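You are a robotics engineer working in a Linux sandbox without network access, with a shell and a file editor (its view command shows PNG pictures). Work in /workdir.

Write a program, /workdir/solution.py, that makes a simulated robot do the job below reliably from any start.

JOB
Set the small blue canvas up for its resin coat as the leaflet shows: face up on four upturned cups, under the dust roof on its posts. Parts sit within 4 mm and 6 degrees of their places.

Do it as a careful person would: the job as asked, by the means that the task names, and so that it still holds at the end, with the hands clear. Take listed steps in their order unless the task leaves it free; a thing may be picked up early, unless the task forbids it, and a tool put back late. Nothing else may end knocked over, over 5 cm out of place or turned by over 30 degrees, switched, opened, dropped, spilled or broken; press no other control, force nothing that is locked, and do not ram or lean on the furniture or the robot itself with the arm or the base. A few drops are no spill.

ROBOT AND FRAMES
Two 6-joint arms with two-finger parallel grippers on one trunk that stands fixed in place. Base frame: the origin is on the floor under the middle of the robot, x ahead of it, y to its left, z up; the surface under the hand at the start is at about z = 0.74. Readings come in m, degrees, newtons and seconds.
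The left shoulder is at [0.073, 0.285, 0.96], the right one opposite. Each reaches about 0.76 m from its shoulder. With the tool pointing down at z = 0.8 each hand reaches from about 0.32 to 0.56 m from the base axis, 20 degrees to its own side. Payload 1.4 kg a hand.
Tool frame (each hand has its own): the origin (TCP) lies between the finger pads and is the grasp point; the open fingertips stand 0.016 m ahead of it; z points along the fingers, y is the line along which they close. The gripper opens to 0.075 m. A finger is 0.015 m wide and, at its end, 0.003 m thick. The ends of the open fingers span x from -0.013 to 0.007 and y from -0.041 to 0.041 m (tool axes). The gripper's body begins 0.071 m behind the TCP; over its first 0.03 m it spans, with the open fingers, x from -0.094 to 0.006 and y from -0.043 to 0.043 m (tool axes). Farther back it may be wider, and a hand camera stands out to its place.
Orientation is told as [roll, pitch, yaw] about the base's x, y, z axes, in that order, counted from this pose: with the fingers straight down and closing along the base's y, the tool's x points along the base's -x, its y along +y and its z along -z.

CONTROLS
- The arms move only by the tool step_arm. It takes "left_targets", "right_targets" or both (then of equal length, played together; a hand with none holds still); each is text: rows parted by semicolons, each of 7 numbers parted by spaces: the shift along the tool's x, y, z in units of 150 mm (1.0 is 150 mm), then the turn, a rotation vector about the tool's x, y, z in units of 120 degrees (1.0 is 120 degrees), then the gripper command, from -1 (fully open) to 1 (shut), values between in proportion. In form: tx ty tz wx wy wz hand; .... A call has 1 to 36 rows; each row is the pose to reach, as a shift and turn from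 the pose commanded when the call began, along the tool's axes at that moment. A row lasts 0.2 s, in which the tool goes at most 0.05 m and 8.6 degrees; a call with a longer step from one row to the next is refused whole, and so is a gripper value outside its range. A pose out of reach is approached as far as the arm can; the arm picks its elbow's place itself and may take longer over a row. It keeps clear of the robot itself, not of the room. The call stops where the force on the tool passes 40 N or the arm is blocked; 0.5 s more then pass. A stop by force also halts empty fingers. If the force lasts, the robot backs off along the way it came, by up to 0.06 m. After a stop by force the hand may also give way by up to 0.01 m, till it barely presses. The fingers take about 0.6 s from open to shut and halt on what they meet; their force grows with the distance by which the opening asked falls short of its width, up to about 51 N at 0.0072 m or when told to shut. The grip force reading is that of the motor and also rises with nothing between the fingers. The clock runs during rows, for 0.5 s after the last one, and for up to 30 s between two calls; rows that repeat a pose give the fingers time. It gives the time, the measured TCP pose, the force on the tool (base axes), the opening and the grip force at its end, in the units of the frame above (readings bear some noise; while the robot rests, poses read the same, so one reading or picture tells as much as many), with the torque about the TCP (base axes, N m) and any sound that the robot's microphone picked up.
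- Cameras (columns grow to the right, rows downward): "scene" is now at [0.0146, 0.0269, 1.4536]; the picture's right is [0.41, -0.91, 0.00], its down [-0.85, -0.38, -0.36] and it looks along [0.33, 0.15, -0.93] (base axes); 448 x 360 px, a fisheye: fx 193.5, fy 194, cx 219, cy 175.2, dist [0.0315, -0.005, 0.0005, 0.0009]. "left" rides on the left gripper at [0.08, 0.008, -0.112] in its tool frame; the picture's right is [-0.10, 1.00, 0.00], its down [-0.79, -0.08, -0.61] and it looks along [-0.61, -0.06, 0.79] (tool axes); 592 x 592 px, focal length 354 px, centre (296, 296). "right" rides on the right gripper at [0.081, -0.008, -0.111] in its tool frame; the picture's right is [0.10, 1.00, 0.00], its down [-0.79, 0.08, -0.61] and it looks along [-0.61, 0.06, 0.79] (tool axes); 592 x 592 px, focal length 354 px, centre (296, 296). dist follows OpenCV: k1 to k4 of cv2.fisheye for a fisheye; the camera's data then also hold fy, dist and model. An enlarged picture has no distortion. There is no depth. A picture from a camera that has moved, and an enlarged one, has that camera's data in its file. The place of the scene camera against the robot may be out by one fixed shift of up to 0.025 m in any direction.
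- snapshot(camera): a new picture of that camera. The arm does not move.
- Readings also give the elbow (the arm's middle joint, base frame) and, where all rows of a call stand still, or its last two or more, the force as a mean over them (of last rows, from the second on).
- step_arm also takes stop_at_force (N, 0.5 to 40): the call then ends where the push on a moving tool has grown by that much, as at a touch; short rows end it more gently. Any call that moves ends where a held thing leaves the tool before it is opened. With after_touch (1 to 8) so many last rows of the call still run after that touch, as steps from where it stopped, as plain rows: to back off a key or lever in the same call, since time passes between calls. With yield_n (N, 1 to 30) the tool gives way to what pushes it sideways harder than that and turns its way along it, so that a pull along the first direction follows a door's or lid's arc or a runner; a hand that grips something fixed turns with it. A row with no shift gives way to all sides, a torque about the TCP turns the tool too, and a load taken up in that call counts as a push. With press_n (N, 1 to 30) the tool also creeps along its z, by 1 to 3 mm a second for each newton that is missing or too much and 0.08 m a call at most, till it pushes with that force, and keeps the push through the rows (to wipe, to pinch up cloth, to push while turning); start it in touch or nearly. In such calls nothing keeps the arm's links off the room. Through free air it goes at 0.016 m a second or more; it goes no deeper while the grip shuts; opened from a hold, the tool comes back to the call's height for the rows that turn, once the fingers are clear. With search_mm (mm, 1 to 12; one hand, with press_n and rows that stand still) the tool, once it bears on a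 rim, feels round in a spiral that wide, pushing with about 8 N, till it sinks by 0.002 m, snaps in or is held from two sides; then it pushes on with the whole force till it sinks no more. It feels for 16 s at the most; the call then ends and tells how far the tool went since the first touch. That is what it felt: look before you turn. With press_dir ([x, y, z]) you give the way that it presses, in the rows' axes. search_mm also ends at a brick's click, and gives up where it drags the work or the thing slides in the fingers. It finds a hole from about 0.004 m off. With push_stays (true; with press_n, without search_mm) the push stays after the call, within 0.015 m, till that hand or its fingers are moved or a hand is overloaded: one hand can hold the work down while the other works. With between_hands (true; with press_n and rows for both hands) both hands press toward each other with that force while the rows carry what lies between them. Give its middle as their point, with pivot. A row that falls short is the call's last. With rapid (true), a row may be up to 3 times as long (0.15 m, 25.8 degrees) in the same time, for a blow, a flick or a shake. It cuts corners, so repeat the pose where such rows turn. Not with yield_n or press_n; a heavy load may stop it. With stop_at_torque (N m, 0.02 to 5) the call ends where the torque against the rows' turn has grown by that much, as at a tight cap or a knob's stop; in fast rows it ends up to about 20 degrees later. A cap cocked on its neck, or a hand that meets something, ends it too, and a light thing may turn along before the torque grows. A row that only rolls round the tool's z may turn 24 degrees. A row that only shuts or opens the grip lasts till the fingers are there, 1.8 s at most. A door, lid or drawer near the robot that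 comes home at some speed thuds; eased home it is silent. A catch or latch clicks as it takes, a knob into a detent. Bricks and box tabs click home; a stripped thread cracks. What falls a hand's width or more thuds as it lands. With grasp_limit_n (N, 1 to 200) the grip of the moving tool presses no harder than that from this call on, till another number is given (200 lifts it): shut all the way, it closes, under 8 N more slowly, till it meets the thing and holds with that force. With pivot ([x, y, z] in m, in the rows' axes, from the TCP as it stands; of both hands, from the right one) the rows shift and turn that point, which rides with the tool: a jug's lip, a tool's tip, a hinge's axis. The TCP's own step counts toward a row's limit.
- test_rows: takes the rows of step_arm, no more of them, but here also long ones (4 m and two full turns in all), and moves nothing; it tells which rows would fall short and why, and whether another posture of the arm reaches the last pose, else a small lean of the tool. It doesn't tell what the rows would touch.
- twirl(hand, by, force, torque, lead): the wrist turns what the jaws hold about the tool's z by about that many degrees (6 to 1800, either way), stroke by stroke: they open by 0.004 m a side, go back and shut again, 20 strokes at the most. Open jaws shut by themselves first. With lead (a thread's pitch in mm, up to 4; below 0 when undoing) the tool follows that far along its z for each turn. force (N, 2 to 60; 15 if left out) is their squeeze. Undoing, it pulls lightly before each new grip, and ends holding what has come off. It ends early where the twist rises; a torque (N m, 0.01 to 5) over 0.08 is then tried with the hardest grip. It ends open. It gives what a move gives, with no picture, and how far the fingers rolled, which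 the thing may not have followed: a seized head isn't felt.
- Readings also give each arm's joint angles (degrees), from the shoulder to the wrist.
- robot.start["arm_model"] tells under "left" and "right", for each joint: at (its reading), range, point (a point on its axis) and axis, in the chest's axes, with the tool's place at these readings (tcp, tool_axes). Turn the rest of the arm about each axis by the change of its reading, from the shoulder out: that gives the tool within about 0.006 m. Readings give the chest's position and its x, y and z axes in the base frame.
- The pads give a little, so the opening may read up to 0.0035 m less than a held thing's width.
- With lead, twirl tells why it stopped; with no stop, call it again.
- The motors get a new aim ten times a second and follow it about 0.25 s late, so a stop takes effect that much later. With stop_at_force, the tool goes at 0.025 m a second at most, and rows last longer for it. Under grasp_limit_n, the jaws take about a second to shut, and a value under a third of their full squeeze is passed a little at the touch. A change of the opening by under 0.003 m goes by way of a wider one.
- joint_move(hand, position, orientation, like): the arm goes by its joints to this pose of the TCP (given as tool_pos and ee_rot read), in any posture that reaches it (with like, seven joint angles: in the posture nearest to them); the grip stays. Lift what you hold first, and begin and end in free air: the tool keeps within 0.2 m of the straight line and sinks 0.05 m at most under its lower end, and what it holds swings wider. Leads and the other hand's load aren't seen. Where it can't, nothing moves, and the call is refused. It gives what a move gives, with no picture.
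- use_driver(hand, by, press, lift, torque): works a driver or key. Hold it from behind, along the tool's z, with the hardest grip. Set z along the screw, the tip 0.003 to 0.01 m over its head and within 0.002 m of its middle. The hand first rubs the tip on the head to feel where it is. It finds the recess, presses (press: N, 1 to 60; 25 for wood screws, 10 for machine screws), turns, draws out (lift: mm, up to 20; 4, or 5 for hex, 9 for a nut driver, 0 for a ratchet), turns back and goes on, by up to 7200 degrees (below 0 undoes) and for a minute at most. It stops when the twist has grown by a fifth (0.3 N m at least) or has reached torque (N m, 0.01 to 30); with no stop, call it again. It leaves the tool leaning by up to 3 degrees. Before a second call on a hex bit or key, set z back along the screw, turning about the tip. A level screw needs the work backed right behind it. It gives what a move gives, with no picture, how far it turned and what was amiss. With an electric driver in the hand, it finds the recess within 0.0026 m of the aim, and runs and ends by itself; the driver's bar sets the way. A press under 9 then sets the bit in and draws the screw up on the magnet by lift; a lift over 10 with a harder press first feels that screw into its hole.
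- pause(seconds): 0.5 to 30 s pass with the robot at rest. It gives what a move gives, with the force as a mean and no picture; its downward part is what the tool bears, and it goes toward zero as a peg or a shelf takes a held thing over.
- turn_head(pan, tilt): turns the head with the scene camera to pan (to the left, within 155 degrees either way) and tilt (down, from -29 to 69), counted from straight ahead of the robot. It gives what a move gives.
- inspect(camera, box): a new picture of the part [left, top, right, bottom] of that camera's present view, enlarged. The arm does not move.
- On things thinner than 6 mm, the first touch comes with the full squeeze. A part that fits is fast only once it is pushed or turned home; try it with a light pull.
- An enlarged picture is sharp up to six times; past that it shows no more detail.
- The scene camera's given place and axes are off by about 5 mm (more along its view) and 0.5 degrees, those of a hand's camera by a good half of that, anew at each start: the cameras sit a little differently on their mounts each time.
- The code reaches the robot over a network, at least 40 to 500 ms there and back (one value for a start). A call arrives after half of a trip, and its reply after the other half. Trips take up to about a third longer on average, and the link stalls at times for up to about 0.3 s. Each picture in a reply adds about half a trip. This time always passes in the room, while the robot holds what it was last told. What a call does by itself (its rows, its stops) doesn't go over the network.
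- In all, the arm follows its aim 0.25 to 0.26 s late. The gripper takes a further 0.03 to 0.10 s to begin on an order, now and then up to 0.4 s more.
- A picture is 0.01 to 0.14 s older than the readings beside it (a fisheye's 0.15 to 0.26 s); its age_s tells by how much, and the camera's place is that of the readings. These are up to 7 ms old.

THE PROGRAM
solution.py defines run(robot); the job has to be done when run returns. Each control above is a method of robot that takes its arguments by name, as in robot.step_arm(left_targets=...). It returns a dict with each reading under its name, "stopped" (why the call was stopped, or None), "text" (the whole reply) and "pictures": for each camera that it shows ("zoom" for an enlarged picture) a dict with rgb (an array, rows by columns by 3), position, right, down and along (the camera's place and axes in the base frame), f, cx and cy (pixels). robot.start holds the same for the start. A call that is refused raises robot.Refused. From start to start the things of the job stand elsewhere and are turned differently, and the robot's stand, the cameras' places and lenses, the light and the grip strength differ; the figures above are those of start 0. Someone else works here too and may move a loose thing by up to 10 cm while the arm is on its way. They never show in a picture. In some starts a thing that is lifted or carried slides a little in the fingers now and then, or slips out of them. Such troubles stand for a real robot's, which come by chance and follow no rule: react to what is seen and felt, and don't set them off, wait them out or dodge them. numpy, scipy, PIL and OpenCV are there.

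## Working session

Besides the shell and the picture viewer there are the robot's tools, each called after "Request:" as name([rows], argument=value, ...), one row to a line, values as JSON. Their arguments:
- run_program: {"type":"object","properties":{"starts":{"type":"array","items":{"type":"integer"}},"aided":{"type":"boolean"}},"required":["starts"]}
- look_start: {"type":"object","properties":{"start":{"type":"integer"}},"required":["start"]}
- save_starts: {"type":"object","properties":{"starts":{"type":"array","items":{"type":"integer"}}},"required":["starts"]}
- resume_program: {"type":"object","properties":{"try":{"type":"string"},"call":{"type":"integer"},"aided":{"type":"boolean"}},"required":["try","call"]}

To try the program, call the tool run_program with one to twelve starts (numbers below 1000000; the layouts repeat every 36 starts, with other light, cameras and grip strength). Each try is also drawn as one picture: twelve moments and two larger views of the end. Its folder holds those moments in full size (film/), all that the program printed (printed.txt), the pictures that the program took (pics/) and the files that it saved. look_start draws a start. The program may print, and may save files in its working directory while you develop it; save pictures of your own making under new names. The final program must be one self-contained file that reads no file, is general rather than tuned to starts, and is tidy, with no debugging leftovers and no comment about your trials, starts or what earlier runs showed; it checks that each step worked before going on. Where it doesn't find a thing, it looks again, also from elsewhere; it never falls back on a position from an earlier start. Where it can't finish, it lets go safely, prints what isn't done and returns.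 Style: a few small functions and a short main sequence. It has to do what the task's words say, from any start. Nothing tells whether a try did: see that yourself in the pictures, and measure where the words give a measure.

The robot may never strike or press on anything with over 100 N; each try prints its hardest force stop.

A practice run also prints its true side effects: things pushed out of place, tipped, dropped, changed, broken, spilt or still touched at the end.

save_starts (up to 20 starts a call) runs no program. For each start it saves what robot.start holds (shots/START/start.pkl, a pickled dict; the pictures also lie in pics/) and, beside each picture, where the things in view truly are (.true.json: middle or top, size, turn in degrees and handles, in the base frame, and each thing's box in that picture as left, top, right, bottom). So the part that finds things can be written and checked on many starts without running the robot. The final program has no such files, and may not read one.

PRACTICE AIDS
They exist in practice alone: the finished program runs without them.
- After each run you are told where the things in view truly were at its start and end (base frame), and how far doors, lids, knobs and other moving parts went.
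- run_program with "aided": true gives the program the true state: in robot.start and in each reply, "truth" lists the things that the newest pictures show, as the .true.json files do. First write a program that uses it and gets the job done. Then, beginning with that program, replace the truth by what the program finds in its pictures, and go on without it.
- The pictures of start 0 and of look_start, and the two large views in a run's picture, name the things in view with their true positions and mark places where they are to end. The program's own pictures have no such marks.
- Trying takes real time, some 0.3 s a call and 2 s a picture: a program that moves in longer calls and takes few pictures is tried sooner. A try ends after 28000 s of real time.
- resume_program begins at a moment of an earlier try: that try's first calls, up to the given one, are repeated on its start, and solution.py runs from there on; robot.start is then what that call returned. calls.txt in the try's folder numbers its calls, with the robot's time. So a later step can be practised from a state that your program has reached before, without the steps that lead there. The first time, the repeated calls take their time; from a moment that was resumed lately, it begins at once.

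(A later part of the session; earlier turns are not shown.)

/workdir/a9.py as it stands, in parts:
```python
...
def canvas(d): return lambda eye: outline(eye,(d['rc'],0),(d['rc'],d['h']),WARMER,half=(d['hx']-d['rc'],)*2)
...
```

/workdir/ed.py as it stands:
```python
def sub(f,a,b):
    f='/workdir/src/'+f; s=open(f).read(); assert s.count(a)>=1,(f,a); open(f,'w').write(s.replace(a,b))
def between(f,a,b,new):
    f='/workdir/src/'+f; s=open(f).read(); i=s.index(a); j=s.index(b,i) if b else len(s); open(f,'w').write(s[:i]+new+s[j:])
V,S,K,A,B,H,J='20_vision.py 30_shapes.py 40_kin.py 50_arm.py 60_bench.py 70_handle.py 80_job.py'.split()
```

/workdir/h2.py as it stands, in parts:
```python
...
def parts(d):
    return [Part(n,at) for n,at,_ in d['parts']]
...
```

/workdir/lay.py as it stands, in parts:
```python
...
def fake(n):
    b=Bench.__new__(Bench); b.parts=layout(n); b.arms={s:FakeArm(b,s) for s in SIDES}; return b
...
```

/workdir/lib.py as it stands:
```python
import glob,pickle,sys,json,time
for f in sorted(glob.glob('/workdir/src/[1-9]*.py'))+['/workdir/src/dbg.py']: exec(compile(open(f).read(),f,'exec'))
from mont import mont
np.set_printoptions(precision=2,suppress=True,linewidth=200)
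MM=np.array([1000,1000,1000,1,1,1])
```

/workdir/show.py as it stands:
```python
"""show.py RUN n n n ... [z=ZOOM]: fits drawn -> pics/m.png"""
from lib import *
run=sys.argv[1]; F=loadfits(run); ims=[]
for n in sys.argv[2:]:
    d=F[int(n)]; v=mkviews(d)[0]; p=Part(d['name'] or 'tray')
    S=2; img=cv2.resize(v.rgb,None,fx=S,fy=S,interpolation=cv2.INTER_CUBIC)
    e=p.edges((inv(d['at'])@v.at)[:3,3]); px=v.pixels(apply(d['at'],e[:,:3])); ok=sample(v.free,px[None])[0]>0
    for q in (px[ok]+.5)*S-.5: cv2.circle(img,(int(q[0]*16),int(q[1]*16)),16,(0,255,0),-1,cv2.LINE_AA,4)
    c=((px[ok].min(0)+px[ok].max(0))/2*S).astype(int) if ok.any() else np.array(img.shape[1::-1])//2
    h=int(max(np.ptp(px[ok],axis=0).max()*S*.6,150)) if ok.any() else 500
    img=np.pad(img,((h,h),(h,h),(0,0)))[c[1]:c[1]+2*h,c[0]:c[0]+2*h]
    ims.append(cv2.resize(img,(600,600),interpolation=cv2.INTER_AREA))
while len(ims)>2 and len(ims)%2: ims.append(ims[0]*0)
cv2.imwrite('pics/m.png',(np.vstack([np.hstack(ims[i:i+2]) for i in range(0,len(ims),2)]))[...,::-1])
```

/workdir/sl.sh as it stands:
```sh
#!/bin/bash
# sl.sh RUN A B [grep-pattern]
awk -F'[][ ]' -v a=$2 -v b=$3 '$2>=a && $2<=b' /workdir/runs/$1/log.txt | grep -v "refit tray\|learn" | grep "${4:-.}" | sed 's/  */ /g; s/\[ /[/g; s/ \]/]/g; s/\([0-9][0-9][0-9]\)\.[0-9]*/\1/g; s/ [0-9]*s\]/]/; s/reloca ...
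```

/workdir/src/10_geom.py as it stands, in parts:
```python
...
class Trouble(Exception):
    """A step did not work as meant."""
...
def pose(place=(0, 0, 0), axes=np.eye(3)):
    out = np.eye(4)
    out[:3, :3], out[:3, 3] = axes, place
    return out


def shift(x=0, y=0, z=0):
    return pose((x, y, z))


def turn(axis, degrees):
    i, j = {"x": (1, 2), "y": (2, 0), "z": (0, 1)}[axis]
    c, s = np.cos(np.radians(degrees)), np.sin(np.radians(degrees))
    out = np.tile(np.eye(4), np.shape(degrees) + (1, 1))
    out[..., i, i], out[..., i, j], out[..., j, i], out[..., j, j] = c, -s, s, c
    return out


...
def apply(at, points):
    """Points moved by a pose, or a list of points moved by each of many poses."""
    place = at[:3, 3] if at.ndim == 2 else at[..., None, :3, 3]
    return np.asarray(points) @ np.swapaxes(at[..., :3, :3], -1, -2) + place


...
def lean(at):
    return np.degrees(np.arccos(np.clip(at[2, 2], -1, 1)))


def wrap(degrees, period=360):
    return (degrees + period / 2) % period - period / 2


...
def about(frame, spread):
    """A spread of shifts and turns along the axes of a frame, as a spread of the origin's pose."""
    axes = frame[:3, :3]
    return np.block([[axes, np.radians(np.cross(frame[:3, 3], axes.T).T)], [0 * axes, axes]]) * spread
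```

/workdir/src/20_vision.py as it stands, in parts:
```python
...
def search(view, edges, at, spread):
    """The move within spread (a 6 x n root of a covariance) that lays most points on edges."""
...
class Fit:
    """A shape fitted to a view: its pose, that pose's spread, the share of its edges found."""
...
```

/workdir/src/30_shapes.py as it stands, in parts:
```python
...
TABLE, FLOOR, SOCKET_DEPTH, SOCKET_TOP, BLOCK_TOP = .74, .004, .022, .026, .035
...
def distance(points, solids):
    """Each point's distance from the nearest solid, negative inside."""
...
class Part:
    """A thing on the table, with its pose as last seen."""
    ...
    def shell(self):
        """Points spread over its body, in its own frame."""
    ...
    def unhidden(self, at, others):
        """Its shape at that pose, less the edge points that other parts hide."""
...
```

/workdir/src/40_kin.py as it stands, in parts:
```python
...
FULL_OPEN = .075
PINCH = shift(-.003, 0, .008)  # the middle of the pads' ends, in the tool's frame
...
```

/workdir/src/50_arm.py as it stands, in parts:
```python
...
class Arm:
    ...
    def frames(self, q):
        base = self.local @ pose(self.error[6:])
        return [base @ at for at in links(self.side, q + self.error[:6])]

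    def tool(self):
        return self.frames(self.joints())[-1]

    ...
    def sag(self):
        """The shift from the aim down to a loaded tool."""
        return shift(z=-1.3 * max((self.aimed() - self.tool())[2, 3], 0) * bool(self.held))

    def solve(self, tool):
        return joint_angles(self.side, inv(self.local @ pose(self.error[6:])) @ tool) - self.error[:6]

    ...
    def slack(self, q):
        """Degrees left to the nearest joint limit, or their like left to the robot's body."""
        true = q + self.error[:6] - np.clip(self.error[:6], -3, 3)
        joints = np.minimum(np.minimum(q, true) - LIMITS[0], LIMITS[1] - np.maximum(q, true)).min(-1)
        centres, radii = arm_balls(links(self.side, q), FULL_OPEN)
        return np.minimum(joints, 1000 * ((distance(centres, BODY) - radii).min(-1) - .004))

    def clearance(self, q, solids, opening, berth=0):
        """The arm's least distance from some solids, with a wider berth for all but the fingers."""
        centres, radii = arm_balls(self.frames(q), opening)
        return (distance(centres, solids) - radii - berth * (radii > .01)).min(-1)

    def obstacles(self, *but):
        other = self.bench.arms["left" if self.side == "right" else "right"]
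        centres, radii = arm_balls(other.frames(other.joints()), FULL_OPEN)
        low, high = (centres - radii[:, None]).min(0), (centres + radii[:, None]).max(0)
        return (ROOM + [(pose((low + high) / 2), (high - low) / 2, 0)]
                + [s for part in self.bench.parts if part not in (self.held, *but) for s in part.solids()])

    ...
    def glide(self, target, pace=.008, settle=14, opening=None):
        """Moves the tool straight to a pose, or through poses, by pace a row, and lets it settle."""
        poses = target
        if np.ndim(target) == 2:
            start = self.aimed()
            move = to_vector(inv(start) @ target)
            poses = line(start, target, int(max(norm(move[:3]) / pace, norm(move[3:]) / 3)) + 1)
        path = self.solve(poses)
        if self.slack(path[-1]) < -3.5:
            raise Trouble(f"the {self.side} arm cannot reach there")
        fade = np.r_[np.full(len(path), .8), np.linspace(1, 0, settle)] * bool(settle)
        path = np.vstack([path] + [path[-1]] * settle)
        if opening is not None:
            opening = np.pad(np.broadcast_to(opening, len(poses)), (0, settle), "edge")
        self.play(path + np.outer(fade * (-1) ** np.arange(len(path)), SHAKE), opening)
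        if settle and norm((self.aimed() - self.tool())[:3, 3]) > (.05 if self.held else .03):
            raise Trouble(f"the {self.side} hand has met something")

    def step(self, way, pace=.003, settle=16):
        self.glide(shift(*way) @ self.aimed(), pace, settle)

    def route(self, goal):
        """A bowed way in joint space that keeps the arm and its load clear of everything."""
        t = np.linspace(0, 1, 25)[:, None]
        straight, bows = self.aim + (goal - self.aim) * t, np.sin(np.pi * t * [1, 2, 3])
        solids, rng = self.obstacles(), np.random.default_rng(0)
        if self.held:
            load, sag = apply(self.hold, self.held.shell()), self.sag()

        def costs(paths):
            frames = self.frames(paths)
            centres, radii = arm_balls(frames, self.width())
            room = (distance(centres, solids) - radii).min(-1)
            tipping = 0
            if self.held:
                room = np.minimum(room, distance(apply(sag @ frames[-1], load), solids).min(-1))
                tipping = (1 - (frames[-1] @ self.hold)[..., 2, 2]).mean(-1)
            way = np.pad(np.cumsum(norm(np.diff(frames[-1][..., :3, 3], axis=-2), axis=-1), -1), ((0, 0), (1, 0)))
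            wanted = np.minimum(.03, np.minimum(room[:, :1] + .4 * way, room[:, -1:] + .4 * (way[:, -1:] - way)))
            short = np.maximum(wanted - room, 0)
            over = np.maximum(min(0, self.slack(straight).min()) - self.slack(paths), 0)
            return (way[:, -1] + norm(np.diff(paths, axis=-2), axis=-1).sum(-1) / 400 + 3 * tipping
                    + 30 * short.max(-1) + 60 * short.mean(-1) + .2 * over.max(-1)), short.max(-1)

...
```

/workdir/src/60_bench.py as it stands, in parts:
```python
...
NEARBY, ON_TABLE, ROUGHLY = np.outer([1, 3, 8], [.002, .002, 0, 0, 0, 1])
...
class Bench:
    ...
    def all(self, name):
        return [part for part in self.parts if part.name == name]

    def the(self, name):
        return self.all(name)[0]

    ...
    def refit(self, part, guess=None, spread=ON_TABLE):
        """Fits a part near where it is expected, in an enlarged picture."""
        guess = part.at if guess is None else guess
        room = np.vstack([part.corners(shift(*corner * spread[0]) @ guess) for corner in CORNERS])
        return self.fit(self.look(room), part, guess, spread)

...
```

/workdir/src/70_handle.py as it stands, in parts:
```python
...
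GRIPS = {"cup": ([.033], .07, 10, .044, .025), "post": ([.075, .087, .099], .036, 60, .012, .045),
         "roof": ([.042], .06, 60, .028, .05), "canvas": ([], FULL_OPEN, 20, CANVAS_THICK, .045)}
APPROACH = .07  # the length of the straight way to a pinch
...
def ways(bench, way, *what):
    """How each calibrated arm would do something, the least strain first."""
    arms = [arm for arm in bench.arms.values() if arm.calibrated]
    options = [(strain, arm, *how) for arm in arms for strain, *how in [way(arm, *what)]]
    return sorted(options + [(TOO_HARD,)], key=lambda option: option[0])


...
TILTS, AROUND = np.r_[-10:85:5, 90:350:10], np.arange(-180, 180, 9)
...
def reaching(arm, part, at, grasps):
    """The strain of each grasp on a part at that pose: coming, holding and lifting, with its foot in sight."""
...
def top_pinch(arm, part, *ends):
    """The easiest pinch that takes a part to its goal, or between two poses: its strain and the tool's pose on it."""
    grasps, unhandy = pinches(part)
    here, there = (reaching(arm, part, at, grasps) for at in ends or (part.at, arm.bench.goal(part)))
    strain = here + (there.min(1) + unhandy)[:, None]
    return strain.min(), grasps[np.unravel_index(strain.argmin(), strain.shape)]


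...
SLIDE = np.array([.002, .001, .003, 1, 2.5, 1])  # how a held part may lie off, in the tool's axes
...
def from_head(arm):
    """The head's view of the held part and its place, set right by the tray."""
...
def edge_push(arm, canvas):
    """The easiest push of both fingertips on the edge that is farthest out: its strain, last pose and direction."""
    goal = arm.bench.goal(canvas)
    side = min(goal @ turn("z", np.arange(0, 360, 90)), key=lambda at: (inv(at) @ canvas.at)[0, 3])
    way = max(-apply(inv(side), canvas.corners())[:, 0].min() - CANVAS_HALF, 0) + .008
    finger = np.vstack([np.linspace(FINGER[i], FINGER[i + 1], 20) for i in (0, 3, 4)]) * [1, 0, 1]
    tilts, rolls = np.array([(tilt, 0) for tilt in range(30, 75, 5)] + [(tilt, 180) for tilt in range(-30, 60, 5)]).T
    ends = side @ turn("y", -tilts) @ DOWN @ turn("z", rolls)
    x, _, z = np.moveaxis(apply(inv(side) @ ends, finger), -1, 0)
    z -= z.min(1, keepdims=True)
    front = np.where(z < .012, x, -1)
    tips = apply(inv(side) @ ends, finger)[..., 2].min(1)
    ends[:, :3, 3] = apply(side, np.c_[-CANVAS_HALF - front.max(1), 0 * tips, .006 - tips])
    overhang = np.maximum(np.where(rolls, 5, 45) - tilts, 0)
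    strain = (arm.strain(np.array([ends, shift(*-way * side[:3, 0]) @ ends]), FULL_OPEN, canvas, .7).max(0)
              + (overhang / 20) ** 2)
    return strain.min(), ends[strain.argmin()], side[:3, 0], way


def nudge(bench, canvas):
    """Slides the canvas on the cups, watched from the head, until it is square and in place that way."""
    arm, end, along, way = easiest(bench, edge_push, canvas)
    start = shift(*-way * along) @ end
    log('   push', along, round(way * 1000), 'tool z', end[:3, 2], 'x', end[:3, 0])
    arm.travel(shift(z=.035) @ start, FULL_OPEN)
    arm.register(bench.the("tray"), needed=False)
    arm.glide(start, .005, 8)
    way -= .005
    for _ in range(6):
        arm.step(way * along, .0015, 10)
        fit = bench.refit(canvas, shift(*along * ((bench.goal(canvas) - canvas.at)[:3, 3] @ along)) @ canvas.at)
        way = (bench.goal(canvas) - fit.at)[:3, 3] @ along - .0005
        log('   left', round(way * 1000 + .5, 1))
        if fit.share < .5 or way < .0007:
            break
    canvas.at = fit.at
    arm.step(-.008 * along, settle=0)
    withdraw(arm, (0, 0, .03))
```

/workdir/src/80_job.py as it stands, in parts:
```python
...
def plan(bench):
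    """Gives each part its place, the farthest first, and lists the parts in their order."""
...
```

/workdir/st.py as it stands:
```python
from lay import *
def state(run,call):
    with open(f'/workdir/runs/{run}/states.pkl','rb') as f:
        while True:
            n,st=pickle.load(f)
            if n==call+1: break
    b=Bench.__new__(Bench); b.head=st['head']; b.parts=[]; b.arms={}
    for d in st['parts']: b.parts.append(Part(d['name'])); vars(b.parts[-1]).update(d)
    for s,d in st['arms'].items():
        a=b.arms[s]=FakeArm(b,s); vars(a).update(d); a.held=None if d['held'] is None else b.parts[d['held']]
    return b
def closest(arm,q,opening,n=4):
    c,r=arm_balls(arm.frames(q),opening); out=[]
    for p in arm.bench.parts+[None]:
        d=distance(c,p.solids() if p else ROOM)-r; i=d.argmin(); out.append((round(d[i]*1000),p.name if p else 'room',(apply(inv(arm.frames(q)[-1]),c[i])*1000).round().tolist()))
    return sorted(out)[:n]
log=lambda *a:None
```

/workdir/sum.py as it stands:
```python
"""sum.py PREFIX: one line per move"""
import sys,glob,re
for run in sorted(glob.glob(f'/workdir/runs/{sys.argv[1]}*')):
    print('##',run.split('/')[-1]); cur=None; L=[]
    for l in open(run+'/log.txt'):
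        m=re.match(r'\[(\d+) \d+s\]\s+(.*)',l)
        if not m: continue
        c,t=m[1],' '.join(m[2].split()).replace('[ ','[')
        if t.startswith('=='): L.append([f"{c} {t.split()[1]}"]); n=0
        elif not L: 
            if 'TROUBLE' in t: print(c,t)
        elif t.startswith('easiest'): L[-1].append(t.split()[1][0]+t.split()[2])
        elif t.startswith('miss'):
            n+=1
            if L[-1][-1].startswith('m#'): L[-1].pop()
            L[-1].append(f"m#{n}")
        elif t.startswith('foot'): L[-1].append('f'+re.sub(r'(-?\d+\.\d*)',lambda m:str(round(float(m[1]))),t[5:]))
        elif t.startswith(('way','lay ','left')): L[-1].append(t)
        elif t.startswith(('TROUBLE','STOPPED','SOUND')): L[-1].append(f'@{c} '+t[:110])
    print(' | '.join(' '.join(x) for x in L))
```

```bash
cd /workdir; grep -n "out of reach" runs/039_start41/log.txt | head -1; c=$(grep "out of reach" runs/039_start41/log.txt | head -1 | tr -d '[' | cut -d' ' -f1); ./sl.sh 039_start41 $((c-2)) $((c+3)) | head -9; grep -A3 "^$c[ .:]" runs/039_start41/calls.txt | cut -c1-200 | head -5; python3 sum.py 039_start47;  python3 sum.py 039_start39
```

```text
478:[383 713s] TROUBLE the left arm stopped: out of reach
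[381] take/grip l n8 [425 212 784] lag [-2.5 0.1 -1.6] q [-13 22 137 -19 2 2] w 28.8 g 53.7 F [-0.4, 0.7, 0.1]
[382] step/glide l n19 [414 214 823] lag [-13.4 2.2 -12.9] q [-13 13 134 -5 2 2] w 28.8 g 53.8 F [-1.2, -0.7, -2.5]
[383] TROUBLE the left arm stopped: out of reach
[383] hover/travel l n22 [377 168 1037] lag [0. 0. 0.] q [-23 18 68 87 16 65] w 28.8 g 53.7 F [-0.2, 1.0, -3.2]
[384] == roof [371 164 992] yaw 54.8 lean 21.0 -> [476 -53. 844] yaw 84.3 lean 0.0
[386] TROUBLE the left arm stopped: out of reach
[386] hover/travel l n12 [377 165 1034] lag [0. 0. 0.] q [-23 19 68 87 16 66] w 28.8 g 54.0 F [-1.9, 2.2, -4.2]
383 712.9 s step_arm
384 715.0 s pause
385 715.8 s joint_move
386 717.4 s step_arm
## 039_start47
40 cup r26.1 m#1 | 70 cup r1.1 m#1 | 96 cup r1.1 m#1 | 122 cup r0.7 m#1 | 148 canvas r8.5 way 0 20 slant -5 lay -12 14 m#3 | 180 canvas l0.2 left 4.6 left 3.3 left -0.2 | 200 post r1.7 m#3 f[0 0 -8] f[0 0 -20] | 240 post l3.5 m#1 f[1 0 -4] f[2 -1 -22] | 269 post r2.5 m#1 f[-1 -1 -8] f[0 -1 -20] | 302 post r2.4 m#7 f[-1 0 -4] f[8 0 -12] f[12 2 -12] @340 TROUBLE a post does not enter its socket | 342 post m#2 f[-2 -1 -8] f[-1 -1 -20] | 376 post r27.9 @381 TROUBLE the post is not where it was | 399 post r25.0 @404 TROUBLE the post is not where it was | 420 post r21.7 @425 TROUBLE the post is not where it was | 443 post @455 TROUBLE the post is not to be found | 469 post r23.0 @474 TROUBLE the post is not where it was | 492 post r27.8 @497 TROUBLE the post is not where it was | 515 post r24.0 @520 TROUBLE the post is not where it was | 536 post r27.2 @541 TROUBLE the post is not where it was
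## 039_start39
40 cup r2.4 m#1 | 70 cup r1.7 @72 TROUBLE the cup is not where it was | 90 cup r1.7 m#2 | 119 cup r1.1 m#2 | 148 cup r0.8 m#1 | 174 canvas r10.9 way 2 22 slant 0 lay 8 18 m#4 | 209 canvas r0.2 left 7.6 left 2.6 left 0.1 | 229 canvas r1.2 left 3.5 left 0.1 | 247 canvas r9.6 @248 TROUBLE the right arm stopped: out of reach | 260 canvas r9.6 @261 TROUBLE the right arm stopped: out of reach | 273 canvas r9.6 @274 TROUBLE the right arm stopped: out of reach | 286 post r1.6 m#2 f[0 0 -6] f[0 0 -22] | 323 post l3.5 m#1 f[1 0 -6] f[2 0 -21] | 352 post r3.1 m#1 f[0 0 -9] f[1 0 -19] | 385 post r2.4 m#4 f[0 0 -6] f[1 0 -21] | 426 post r3.1 m#5 f[0 0 -6] f[1 0 -21 ] | 469 roof l2.8 @477 TROUBLE the left arm cannot reach there | 478 roof m#3
```

```bash
cd /workdir && cat > h6.py <<'EOF'
from st import *
b=state('039_start41',382); arm=b.arms['left']; print(arm.error*([1]*6+[1000]*3))
q=np.array([-13,13,134,-5,2,2.]); arm.joints=lambda:q; arm.width=lambda:.029
part=arm.held
turns = turn("z", np.arange(0, 360, part.period or 6))
strain = reaching(arm, part, arm.bench.goal(part), turns @ inv(arm.hold)); print(strain)
goal=inv(arm.sag())@shift(z=.05)@b.goal(part)@turns[strain.argmin()]@inv(arm.hold); arm.local=pose()
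t=time.time(); p=arm.route(arm.solve(goal)); print(time.time()-t)
for x in p[::3]: print(x.round(),arm.slack(x).round(),arm.frames(x)[-1][:3,3].round(3)*1000, round(1000*distance(apply(arm.sag()@arm.frames(x)[-1]@arm.hold,part.shell()),arm.obstacles()).min()))
EOF
python3 h6.py; ./sl.sh 039_start39 206 249 "canvas\|push\|left\|TROUB\|nudge/travel" | cut -c1-140; ./sl.sh 039_start39 474 478 "glide\|TROUB\|travel"
```

```text
[  0.31   0.19   0.16   0.29   1.61   1.79 -11.8   -9.9   -0.8 ]
[1000. 1000.]
0.4629065990447998
[-13.  13. 133.  -6.   2.   2.] 38.0 [426. 215. 834.] 36
[-15.   3. 122.  24.   8.  19.] 47.0 [399. 211. 904.] 37
[-17.   3. 103.  52.  12.  37.] 32.0 [380. 201. 977.] 74
[-20.  12.  78.  77.  15.  55.] 7.0 [ 381.  181. 1031.] 121
[-25.  26.  56.  97.  19.  73.] -13.0 [ 384.  158. 1047.] 130
[-30.  37.  40. 114.  25.  90.] -30.0 [ 378.  140. 1043.] 117
[-36.  47.  26. 127.  30. 104.] -43.0 [ 368.  122. 1043.] 110
[-42.  57.   6. 140.  32. 116.] -56.0 [ 358.   99. 1043.] 113
[-46.  70. -20. 153.  31. 127.] -69.0 [ 336.   80. 1028.] 107
[207] fit120 attempt/update canvas sh 0.73 n 175 [509 -37.2 789] yaw 99.8 lean 0.0 d [-13.3 -2.5 0.] T [491, -35, 798] -80.0 0 E [-0.3 -0.5 
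[208] fit121 rr canvas sh 0.70 n 168 [509 -36.9 789] yaw 100 lean 0.0 d [-13.3 -2.3 0.] T [491, -35, 798] -80.0 0 E [-0.3 -0.3 0.]
[209] fit122 rr canvas sh 0.63 n 152 [514 -70. 789] yaw 98.6 lean 0.0 d [-8. -35.4 0.] T [491, -35, 798] -80.0 0 E [5. -33.4 0.]
[209] == canvas [509 -36.9 789] yaw 100 lean 0.0 -> [522 -34.6 789] yaw 98.4 lean 0.0
[209] push [1. 0.1 0.] 23 tool z [0.7 0.1 -0.7] x [-0.7 -0.1 -0.7]
[210] nudge/travel r n20 [408 -55.5 845] lag [-1.9 -4.2 1.4] q [44 17 126 -2 -24 -30] w 74.4 g 0.0 F [-1.2, -0.6, 1.7]
[214] fit124 nudge/refit canvas sh 0.68 n 76 [515 -39.8 789] yaw 98.7 lean 0.0 d [-7. -4.9 0.] T [498, -37, 798] -82.0 0 E [-0.9 -1.2 0.]
[214] left 7.6
[216] fit125 nudge/refit canvas sh 0.52 n 54 [521 -41.8 789] yaw 95.2 lean 0.0 d [-1.6 -6.8 0.] T [506, -37, 798] -82.0 0 E [-3.6 -3.1 0.]
[216] left 2.6
[218] fit126 nudge/refit canvas sh 0.53 n 54 [523 -40.6 789] yaw 95.4 lean 0.0 d [0.7 -5.7 0.] T [509, -36, 798] -82.0 0 E [-4.2 -3. 0.]
[218] left 0.1
[227] fit129 attempt/update canvas sh 0.73 n 176 [526 -37.9 789] yaw 98.3 lean 0.0 d [2.7 2.8 0.] T [509, -36, 798] -82.0 0 E [-1.5 -0.2 0.]
[228] fit130 rr canvas sh 0.72 n 172 [527 -37.3 789] yaw 98.4 lean 0.0 d [3.4 3.4 0.] T [509, -36, 798] -82.0 0 E [-0.8 0.4 0.]
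[229] fit131 rr canvas sh 0.75 n 180 [526 -37.7 789] yaw 98.5 lean 0.0 d [2.9 3. 0.] T [509, -36, 798] -82.0 0 E [-1.3 -0. 0.]
[229] == canvas [526 -37.7 789] yaw 98.5 lean 0.0 -> [522 -34.6 789] yaw 98.4 lean 0.0
[229] push [-0.1 1. 0.] 12 tool z [-0.1 0.4 -0.9] x [-0.1 0.9 0.4]
[230] nudge/travel r n19 [535 -136 849] lag [-2.1 -3.7 2.4] q [7 53 66 61 24 -92] w 74.4 g 0.0 F [-4.4, 0.4, 0.2]
[234] fit133 nudge/refit canvas sh 0.74 n 162 [526 -37.6 789] yaw 98.5 lean 0.0 d [0.8 -3.4 0.] T [509, -35, 798] -82.0 0 E [-1. -1. 0.]
[234] left 3.5
[236] fit134 nudge/refit canvas sh 0.74 n 164 [525 -34.3 789] yaw 98.5 lean 0.0 d [-0.3 -0.1 0.] T [508, -32, 798] -82.0 0 E [-1.1 -0.7 0.]
[236] left 0.1
[246] fit137 rr canvas sh 0.75 n 180 [525 -34.1 789] yaw 98.5 lean 0.0 d [-0.1 0.2 0.] T [508, -32, 798] -82.0 0 E [-1.2 -0.5 0.]
[247] fit138 rr canvas sh 0.75 n 180 [525 -34.1 789] yaw 98.5 lean 0.0 d [0. 0.2 0.] T [508, -32, 798] -82.0 0 E [-1.1 -0.5 0.]
[247] == canvas [525 -34.1 789] yaw 98.5 lean 0.0 -> [522 -34.6 789] yaw 98.4 lean 0.0
[247] push [-1. -0.1 0.] 11 tool z [0.5 0.1 -0.9] x [-0.9 -0.1 -0.5]
[248] TROUBLE the right arm stopped: out of reach
[248] nudge/travel r n26 [190 -488 980] lag [0. 0. 0.] q [-56 12 96 87 -5 0] w 74.4 g 0.1 F [-2.8, 1.4, -2.2]
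[474] pinch/glide l n18 [479 276 783] lag [-2.3 0.1 -2.6] q [-3 26 131 -15 1 2] w 59.7 g 0.1 F [-1.5, -0.1, -0.3]
[476] step/glide l n19 [468 275 824] lag [-13.4 -0.9 -11.9] q [-4 18 129 -3 1 1] w 29.2 g 55.1 F [-3.6, 0.3, -2.1]
[477] hover/travel l n19 [522 -19.6 944] lag [1.5 5.8 -8.9] q [-29 65 16 80 -33 -56] w 29.2 g 55.1 F [-3.0, 1.8, -1.6]
[477] TROUBLE the left arm cannot reach there
```

```bash
cd /workdir && ./sl.sh 039_start47 308 362 "feel post\|SLID\|miss\|foot\|TROUB\|step/gl\|take" | awk '/feel post/{if(++k%2==1)next}1' | sed 's/yaw [0-9.-]* //; s/ d \[[^]]*\]//' | cut -c1-130
```

```text
[308] take/grip r n8 [554 -352 822] lag [-1.8 -0.6 -2.9] q [-8 46 77 33 3 6] w 10.5 g 53.9 F [0.2, -0.7, -0.4]
[309] step/glide r n18 [555 -352 867] lag [-0.9 -0.5 -2.5] q [-8 43 71 42 4 6] w 10.5 g 53.9 F [-3.1, 0.7, -1.1]
[311] step/glide r n11 [517 -140 871] lag [-1.1 0.8 -0.7] q [17 38 80 39 1 1] w 10.5 g 53.4 F [-2.0, -0.7, -1.7]
[313] fit189 hover/feel post sh 0.59 n 47 [524 -139 793] lean 2.2 T [528, -156, 854] -62.0 1 E [0.9 0.2 -0.6]
[316] fit194 align/feel post sh 0.84 n 67 [524 -140 769] lean 0.9 T [526, -158, 831] -62.0 0 E [1.3 1.2 -1.3]
[316] miss [-2. -0.9 -3.3] [-0.9 -0. 0.]
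[319] fit199 align/feel post sh 0.84 n 64 [524 -139 773] lean 0.6 T [527, -156, 833] -62.0 1 E [0.5 0.3 0.]
[319] miss [-1.6 0.4 0.] [-0.6 0.1 -0.1]
[321] SLID sh 0.88 n 77 [535 -136 763] lean 5.4 [-0.3 -7.1 -10.9 -2.6 0. 0.]
[322] fit204 align/feel post sh 0.86 n 74 [534 -136 765] lean 6.4 T [529, -157, 834] -60.0 0 E [1.2 1.1 -9.2]
[322] miss [8.1 2.7 -7.8] [6.4 -0.5 -0.1]
[325] fit209 align/feel post sh 0.90 n 79 [528 -137 770] lean 1.2 T [526, -157, 842] -60.0 3 E [3.6 1.6 -11.8]
[325] miss [2.3 1.5 -2.8] [1.2 0. -0.2]
[328] fit214 align/feel post sh 0.86 n 74 [528 -139 773] lean 0.8 T [526, -158, 845] -60.0 4 E [3.9 1.2 -12.]
[328] miss [2.3 -0.2 0.] [0.8 -0.1 -0.1]
[331] fit219 align/feel post sh 0.88 n 74 [524 -141 774] lean 1.9 T [524, -159, 844] -60.0 4 E [4.3 1.9 -9.4]
[331] miss [-1.9 -1.6 1.6] [-1.9 0. 0.2]
[334] fit224 align/feel post sh 0.88 n 76 [527 -138 768] lean 1.5 T [524, -157, 841] -60.0 3 E [4.2 1.4 -12.3]
[334] miss [1.1 1.4 -4.2] [1.5 0.1 -0.1]
[335] step/glide r n19 [509 -145 852] lag [-2.3 -1.4 -0.5] q [17 38 84 34 1 1] w 10.5 g 54.4 F [-3.8, -1.0, -1.1]
[336] foot [-1.2 -0.3 -4.2]
[337] step/glide r n17 [516 -143 843] lag [2.8 -0.6 8.5] q [17 39 86 31 0 1] w 10.5 g 54.2 F [-0.6, -0.5, 1.3]
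[338] foot [7.5 0.4 -12.4]
[339] step/glide r n13 [519 -142 842] lag [5.8 0.7 17.4] q [17 39 86 30 0 1] w 10.5 g 54.1 F [-2.1, 0.2, 6.2]
[340] foot [11.8 1.7 -12.2]
[340] TROUBLE a post does not enter its socket
[344] step/glide r n11 [512 -143 887] lag [-1.1 -0.4 -2.4] q [17 38 76 45 0 1] w 10.5 g 54.2 F [0.5, 0.2, -0.1]
[345] SLID sh 0.87 n 89 [540 -133 782] lean 10.1 [-0.7 -14.1 -16.3 -9.6 0.6 0.2]
[346] fit232 hover/feel post sh 0.82 n 82 [533 -135 789] lean 8.5 T [523, -158, 869] -60.0 5 E [2.8 1.5 -20.]
[349] fit237 align/feel post sh 0.84 n 84 [527 -138 775] lean 1.1 T [527, -157, 856] -61.0 13 E [0.6 -0.6 -20.2]
[349] miss [1.9 0.6 2.8] [1. 0.5 0.4]
[352] fit242 align/feel post sh 0.79 n 79 [526 -139 770] lean 0.7 T [526, -158, 852] -61.0 14 E [-0.2 -0.1 -21.9]
[352] miss [-0. -0.4 -2.9] [0.6 0.1 -0.2]
[353] step/glide r n20 [519 -141 859] lag [-1.2 -1.2 -2.] q [17 49 61 57 0 1] w 10.5 g 53.8 F [-2.6, 0.3, 0.0]
[354] foot [-1.7 -0.8 -7.9]
[355] step/glide r n16 [520 -141 847] lag [-1.6 -1.3 0.3] q [17 50 63 54 0 1] w 10.5 g 54.5 F [-5.3, -2.1, -1.2]
[356] foot [-0.8 -1. -19.5]
```

```bash
cd /workdir && python3 show.py 039_start47 189 199 204 237; python3 -c "
import cv2; a=cv2.imread('pics/m.png'); cv2.imwrite('pics/m.png',cv2.hconcat([a[:600,150:450],a[:600,750:1050],a[600:,150:450],a[600:,750:1050]]))"; grep -h SLID runs/039*/log.txt | cut -c1-150 | sed 's/  */ /g' | head -20
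```

```text
[191 369s] SLID sh 0.77 n 160 [525. -37.1 816.3] yaw 8.3 lean 17.3 [15.8 -7.7 -8.1 0. 0.1 -2.2]
[50 114s] SLID sh 0.87 n 45 [555.5 14.2 794.2] yaw 72.5 lean 0.2 [ 6. -3.9 8.5 -0.4 -0.6 -0. ]
[135 264s] SLID sh 0.96 n 47 [450.4 -88.1 772.4] yaw 24.4 lean 2.4 [-0.3 0.2 -0.9 -0.4 1.9 0. ]
[115 251s] SLID sh 0.92 n 45 [438.2 -63.3 770.8] yaw 27.6 lean 2.7 [-0.6 -0.1 -0.4 -0.3 1.9 0. ]
[118 259s] SLID sh 0.98 n 48 [444.1 -61.1 758.5] yaw 27.3 lean 0.5 [ 0. -0. 0. -0.1 -0.1 0. ]
[270 574s] SLID sh 0.91 n 87 [ 566.8 -222. 796.9] yaw 93.4 lean 1.7 [-1.2 -1.7 -0.3 1.4 0.3 -0. ]
[149 292s] SLID sh 0.90 n 43 [462.6 -86.6 754.6] yaw 54.5 lean 2.2 [ 0.6 0. -4.3 0.6 0.6 -0. ]
[321 732s] SLID sh 0.88 n 77 [ 535.5 -136.2 763.6] yaw 114.2 lean 5.4 [ -0.3 -7.1 -10.9 -2.6 0. 0. ]
[345 785s] SLID sh 0.87 n 89 [ 540.2 -133.2 782. ] yaw 114.6 lean 10.1 [ -0.7 -14.1 -16.3 -9.6 0.6 0.2]
[168 374s] SLID sh 0.80 n 169 [407.2 63. 857.1] yaw -88.5 lean 19.4 [-2.1 0.6 -8. 0.4 -0. 1.1]
[289 624s] SLID sh 0.78 n 64 [499.8 151.9 796.2] yaw 168.4 lean 7.9 [-12.2 2. 0.7 1.4 7.9 -0. ]
```

View /workdir/pics/m.png

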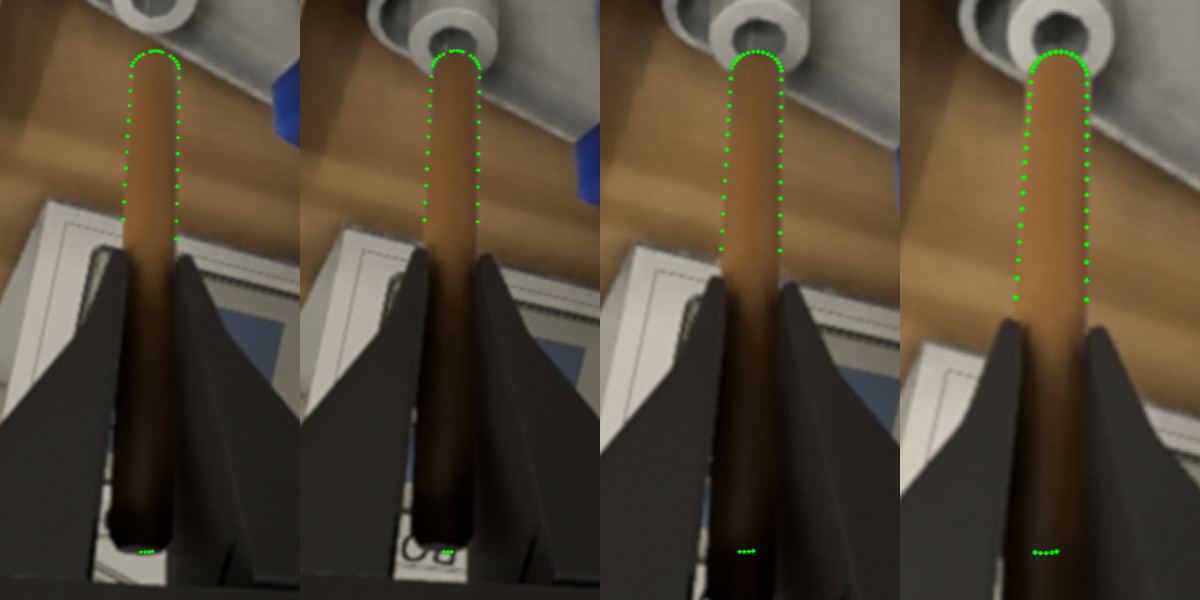

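```bash
cd /workdir && python3 show.py 039_start39 125 126; cat > h7.py <<'EOF'
from st import *
import re
for run in sorted(glob.glob('runs/03[789]*')):
    r=run.split('/')[-1]; L=open(run+'/log.txt').read().splitlines(); end=None
    for l in L:
        c=int(l[1:].split()[0]) if l.startswith('[') else 0
        if ' push ' in l:
            b=state(r,c); cv=b.the('canvas'); end=None; pend=True
        m=re.search(r'nudge/travel (.)',l)
        if m:
            arm=b.arms['left' if m[1]=='l' else 'right']; arm.aim=arm.rest; _,end,along,way=edge_push(arm,cv); print('\n',r,c,along[:2].round(1),end=' ')
        m=re.search(r'step/glide . n\d+ \[([^\]]*)\]',l)
        if m: tool=np.array(m[1].split(),float)/1000
        m=re.search(r'nudge/refit canvas sh (\S+) n (\d+).* E \[([^\]]*)\]',l)
        if m: E=np.array(m[3].split(),float); sh=m[1]
        m=re.search(r'  left (\S+)$',l)
        if m and end is not None: print(f'| kin {1000*(end[:3,3]-tool)@along:.1f} head {m[1]} ({sh}) true {float(m[1])+E@along:.1f}',end=' ')
EOF
python3 h7.py
```

```text
Traceback (most recent call last):
  File "/workdir/h7.py", line 11, in <module>
    arm=b.arms['left' if m[1]=='l' else 'right']; arm.aim=arm.rest; _,end,along,way=edge_push(arm,cv); print('\n',r,c,along[:2].round(1),end=' ')
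                                                                                    ~~~~~~~~~^^^^^^^^
  File "/workdir/src/70_handle.py", line 336, in edge_push
    goal = arm.bench.goal(canvas)
  File "/workdir/src/60_bench.py", line 199, in goal
    return self.the("tray").at @ part.stop
           ~~~~~~~~~~~~~~~~~~~~^~~~~~~~~~~
ValueError: matmul: Input operand 1 does not have enough dimensions (has 0, gufunc core with signature (n?,k),(k,m?)->(n?,m?) requires 1)
```

View /workdir/pics/m.png

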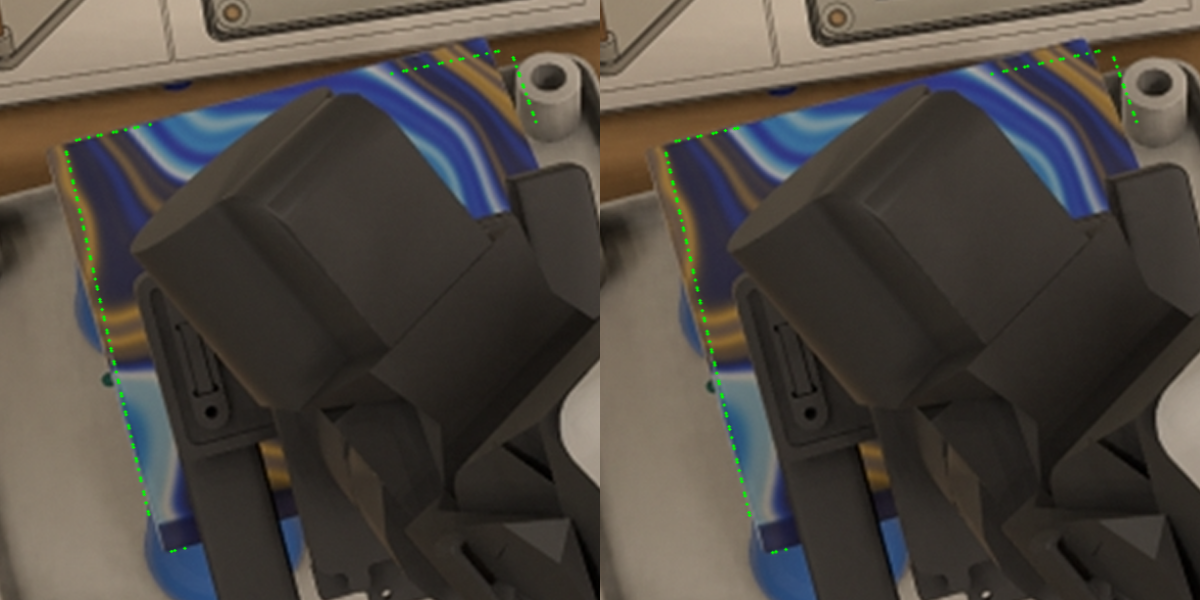

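```bash
cd /workdir && sed -i 's/03\[789\]/03[89]/' h7.py && python3 h7.py | sed 's/_start//'
```

```text
 03840 174 [-0.1 -1. ] | kin 5.2 head 5.0 (0.72) true 4.9 | kin 1.5 head 1.4 (0.74) true 2.0 | kin -0.3 head -0.3 (0.73) true -0.0 
 03842 190 [ 0. -1.] | kin 6.0 head 5.0 (0.79) true 4.0 | kin 0.3 head -0.7 (0.79) true -1.0 
 03843 195 [-1.  0.] | kin 6.4 head 6.0 (0.65) true 7.0 | kin 0.5 head 0.9 (0.63) true 1.0 
 03844 174 [0. 1.] | kin 4.9 head 4.4 (0.73) true 5.1 | kin 1.7 head 1.0 (0.77) true 1.1 
 03844 387 [0. 1.] | kin 4.1 head -0.3 (0.59) true 2.1 
 03845 174 [ 0. -1.] | kin 5.7 head 4.8 (0.72) true 4.1 | kin 1.7 head -0.5 (0.75) true -0.9 
 03847 174 [ 1.  -0.2] | kin 6.3 head 5.1 (0.75) true 4.3 | kin 1.6 head 2.2 (0.74) true 1.2 | kin -0.7 head -0.3 (0.76) true -1.0 
 03939 210 [1.  0.1] | kin 7.5 head 7.6 (0.68) true 6.5 | kin -0.6 head 2.6 (0.52) true -1.4 | kin -2.9 head 0.1 (0.53) true -4.5 
 03939 230 [-0.1  1. ] | kin 4.8 head 3.5 (0.74) true 2.7 | kin 1.9 head 0.1 (0.74) true -0.4 
 03939 248 [-1.  -0.1] 
 03939 261 [-1.  -0.1] 
 03939 274 [-1.  -0.1] 
 03941 178 [ 1.  -0.1] | kin 7.4 head 5.3 (0.74) true 5.0 | kin 1.8 head -0.3 (0.76) true -1.0 
 03944 187 [0. 1.] | kin 4.9 head 3.3 (0.72) true 3.9 | kin 2.0 head 1.4 (0.73) true 2.0 | kin 1.5 head 0.7 (0.75) true 1.0 
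 03946 189 [1.  0.1] | kin 4.6 head 3.8 (0.78) true 3.1 | kin 2.4 head 1.5 (0.80) true 1.3 | kin 0.8 head 0.3 (0.81) true 0.2 
 03947 181 [ 1.  -0.2] | kin 5.6 head 4.6 (0.74) true 3.4 | kin 3.5 head 3.3 (0.73) true 2.3 | kin -0.6 head -0.2 (0.74) true -0.9 
 03949 184 [ 0. -1.] | kin 5.4 head 4.9 (0.73) true 5.0 | kin 1.4 head 1.5 (0.76) true 2.1 | kin 0.4 head 0.5 (0.80) true 1.1 
 03949 205 [1. 0.] | kin 5.7 head 5.7 (0.82) true 5.0 | kin 0.8 head 2.9 (0.73) true 1.9 | kin -2.1 head 5.5 (0.67) true -1.0 | kin -6.2 head 1.2 (0.65) true -4.9 
 03949 228 [-1. -0.] | kin 4.6 head 2.3 (0.74) true 3.0 | kin 2.6 head 0.8 (0.73) true 2.0 
 03950 181 [1. 0.] | kin 6.6 head 4.4 (0.80) true 3.0 | kin 2.2 head 1.9 (0.83) true 1.0 | kin 0.3 head 0.2 (0.75) true -0.9 
```

```bash
cd /workdir && cat > e4.py <<'EOF'
import sys; sys.path.insert(0,'/workdir')
from ed import *
sub(H,'''    strain = here + (there.min(1) + unhandy)[:, None]
''','''    alike = wrap(AROUND[:, None] - AROUND, part.period or 1) == 0
    strain = here + np.where(alike, there[:, None], np.inf).min(2) + unhandy[:, None]
''')
sub(H,'"roof": ([.042], .06, 60, .028, .05)','"roof": ([.042], .06, 60, .028, .06)')
sub(A,'''            over = np.maximum(min(0, self.slack(straight).min()) - self.slack(paths), 0)
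''','''            over = np.maximum(least_slack - self.slack(paths), 0)
''')
sub(A,'''        solids, rng = self.obstacles(), np.random.default_rng(0)
''','''        solids, rng = self.obstacles(), np.random.default_rng(0)
        least_slack = np.minimum(1, (self.slack(straight[[0, -1]]) + 20 * np.c_[t, 1 - t]).min(1))
''')
sub(A,'''+ .2 * over.max(-1))''','''+ .4 * over.max(-1))''')
sub(A,'''        if self.slack(path[-1]) < -3.5:
            raise Trouble(f"the {self.side} arm cannot reach there")
''','''        self.check_reach(path[-1])
''')
sub(A,'''    def clearance(self''','''    def check_reach(self, q):
        if self.slack(q) < -3.5:
            raise Trouble(f"the {self.side} arm cannot reach there")

    def clearance(self''')
sub(A,'''        t = np.linspace(0, 1, 25)[:, None]
''','''        self.check_reach(goal)
        t = np.linspace(0, 1, 25)[:, None]
''')
sub(H,'''    strain = (arm.strain(np.array([ends, shift(*-way * side[:3, 0]) @ ends]), FULL_OPEN, canvas, .7).max(0)
              + (overhang / 20) ** 2)
''','''    starts = shift(*-way * side[:3, 0]) @ ends
    strain = (arm.strain(np.array([shift(z=.035) @ starts, starts, ends]), FULL_OPEN, canvas, .7).max(0)
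              + (overhang / 20) ** 2)
''')
between(H,'''        fit = bench.refit(canvas, shift(*along''','''    arm.step(-.008 * along''','''        left = (end - arm.tool())[:3, 3] @ along
        guess = shift(*along * ((goal - canvas.at)[:3, 3] @ along - left + .001)) @ canvas.at
        fit = bench.refit(canvas, guess, 1.5 * NEARBY)
        way = min(left, (goal - fit.at)[:3, 3] @ along - .0005)
        log('   left', round(left * 1000, 1), round(way * 1000, 1))
        if way < .0007:
            break
    canvas.at = fit.at
''')
sub(H,'''    start = shift(*-way * along) @ end
''','''    start, goal = shift(*-way * along) @ end, bench.goal(canvas)
''')
open('/workdir/src/x3.py','w').write('''
_feel0 = feel
def feel(arm):
    _feel0(arm); part = arm.held
    if part.name == "post": headpost(arm, part)
def headpost(arm, part):
    Fit(from_head(arm), part.unhidden(part.at, arm.bench.parts), part.at, about(inv(arm.hold) @ PINCH, SLIDE))
''')
EOF
python3 e4.py; cat > c2.py <<'EOF'
from st import *
for n in range(24):
    b=fake(n)
    if not b.all('roof'): continue
    if not b.all('holder'): b.parts.append(Part('holder',shift(.5,-.5,TABLE)))
    for p in plan(b):
        if p.name!='roof': p.at=b.goal(p)
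    r=b.the('roof'); w=ways(b,top_pinch,r)[0]; arm=w[1]; g=w[2]
    arm.held,arm.hold=r,inv(g); arm.aim=arm.solve(shift(z=.06)@r.at@g); arm.sag=lambda:shift(z=-.017)
    turns=turn('z',np.array([0,180])); k=reaching(arm,r,b.goal(r),turns@g).argmin()
    p=arm.route(arm.solve(shift(z=.067)@b.goal(r)@turns[k]@g)); T=arm.frames(p)[-1]
    print(n,arm.side[0],'%.1f'%w[0],'tilt',round(180-lean(g)),'slack',arm.slack(p).min().round(),'top',round(T[:,2,3].max()*1000),'room',round(1000*distance(apply(arm.sag()@T@arm.hold,r.shell()),arm.obstacles()).min()),end=' | ')
EOF
python3 c2.py; ./build.sh src/dev.py src/x3.py
```

```text
0 l 1.7 tilt 25 slack 24.0 top 1003 room 31 | 1 r 2.2 tilt 30 slack 26.0 top 976 room 31 | 2 l 1.7 tilt 20 slack 22.0 top 985 room 31 | 3 l 3.4 tilt 40 slack 30.0 top 979 room 31 | 4 l 1.3 tilt 15 slack 19.0 top 982 room 31 | 5 l 3.6 tilt 40 slack 31.0 top 1007 room 31 | 6 l 2.8 tilt 40 slack 32.0 top 967 room 31 | 7 l 1.4 tilt 15 slack 11.0 top 1030 room 30 | 8 l 4.6 tilt 45 slack 27.0 top 994 room 29 | 9 l 1.3 tilt 15 slack 7.0 top 992 room 30 | 10 l 2.8 tilt 35 slack 30.0 top 999 room 31 | 11 l 2.6 tilt 35 slack 32.0 top 979 room 31 | 12 l 2.3 tilt 30 slack 32.0 top 992 room 31 | 13 l 1.2 tilt 15 slack 6.0 top 1018 room 31 | 14 l 2.9 tilt 40 slack 31.0 top 1005 room 31 | 15 l 1.7 tilt 25 slack 22.0 top 998 room 29 | 16 r 1.6 tilt 20 slack 23.0 top 1012 room 31 | 17 l 1.0 tilt 10 slack 2.0 top 1011 room 31 | 18 l 1.2 tilt 15 slack 15.0 top 997 room 31 | 19 l 3.6 tilt 45 slack 28.0 top 990 room 31 | 20 l 2.7 tilt 35 slack 31.0 top 992 room 31 | 21 l 1.2 tilt 15 slack 16.0 top 1001 room 31 | 22 r 3.8 tilt 45 slack 21.0 top 969 room 31 | 23 l 2.4 tilt 35 slack 32.0 top 1007 room 31 | 
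```

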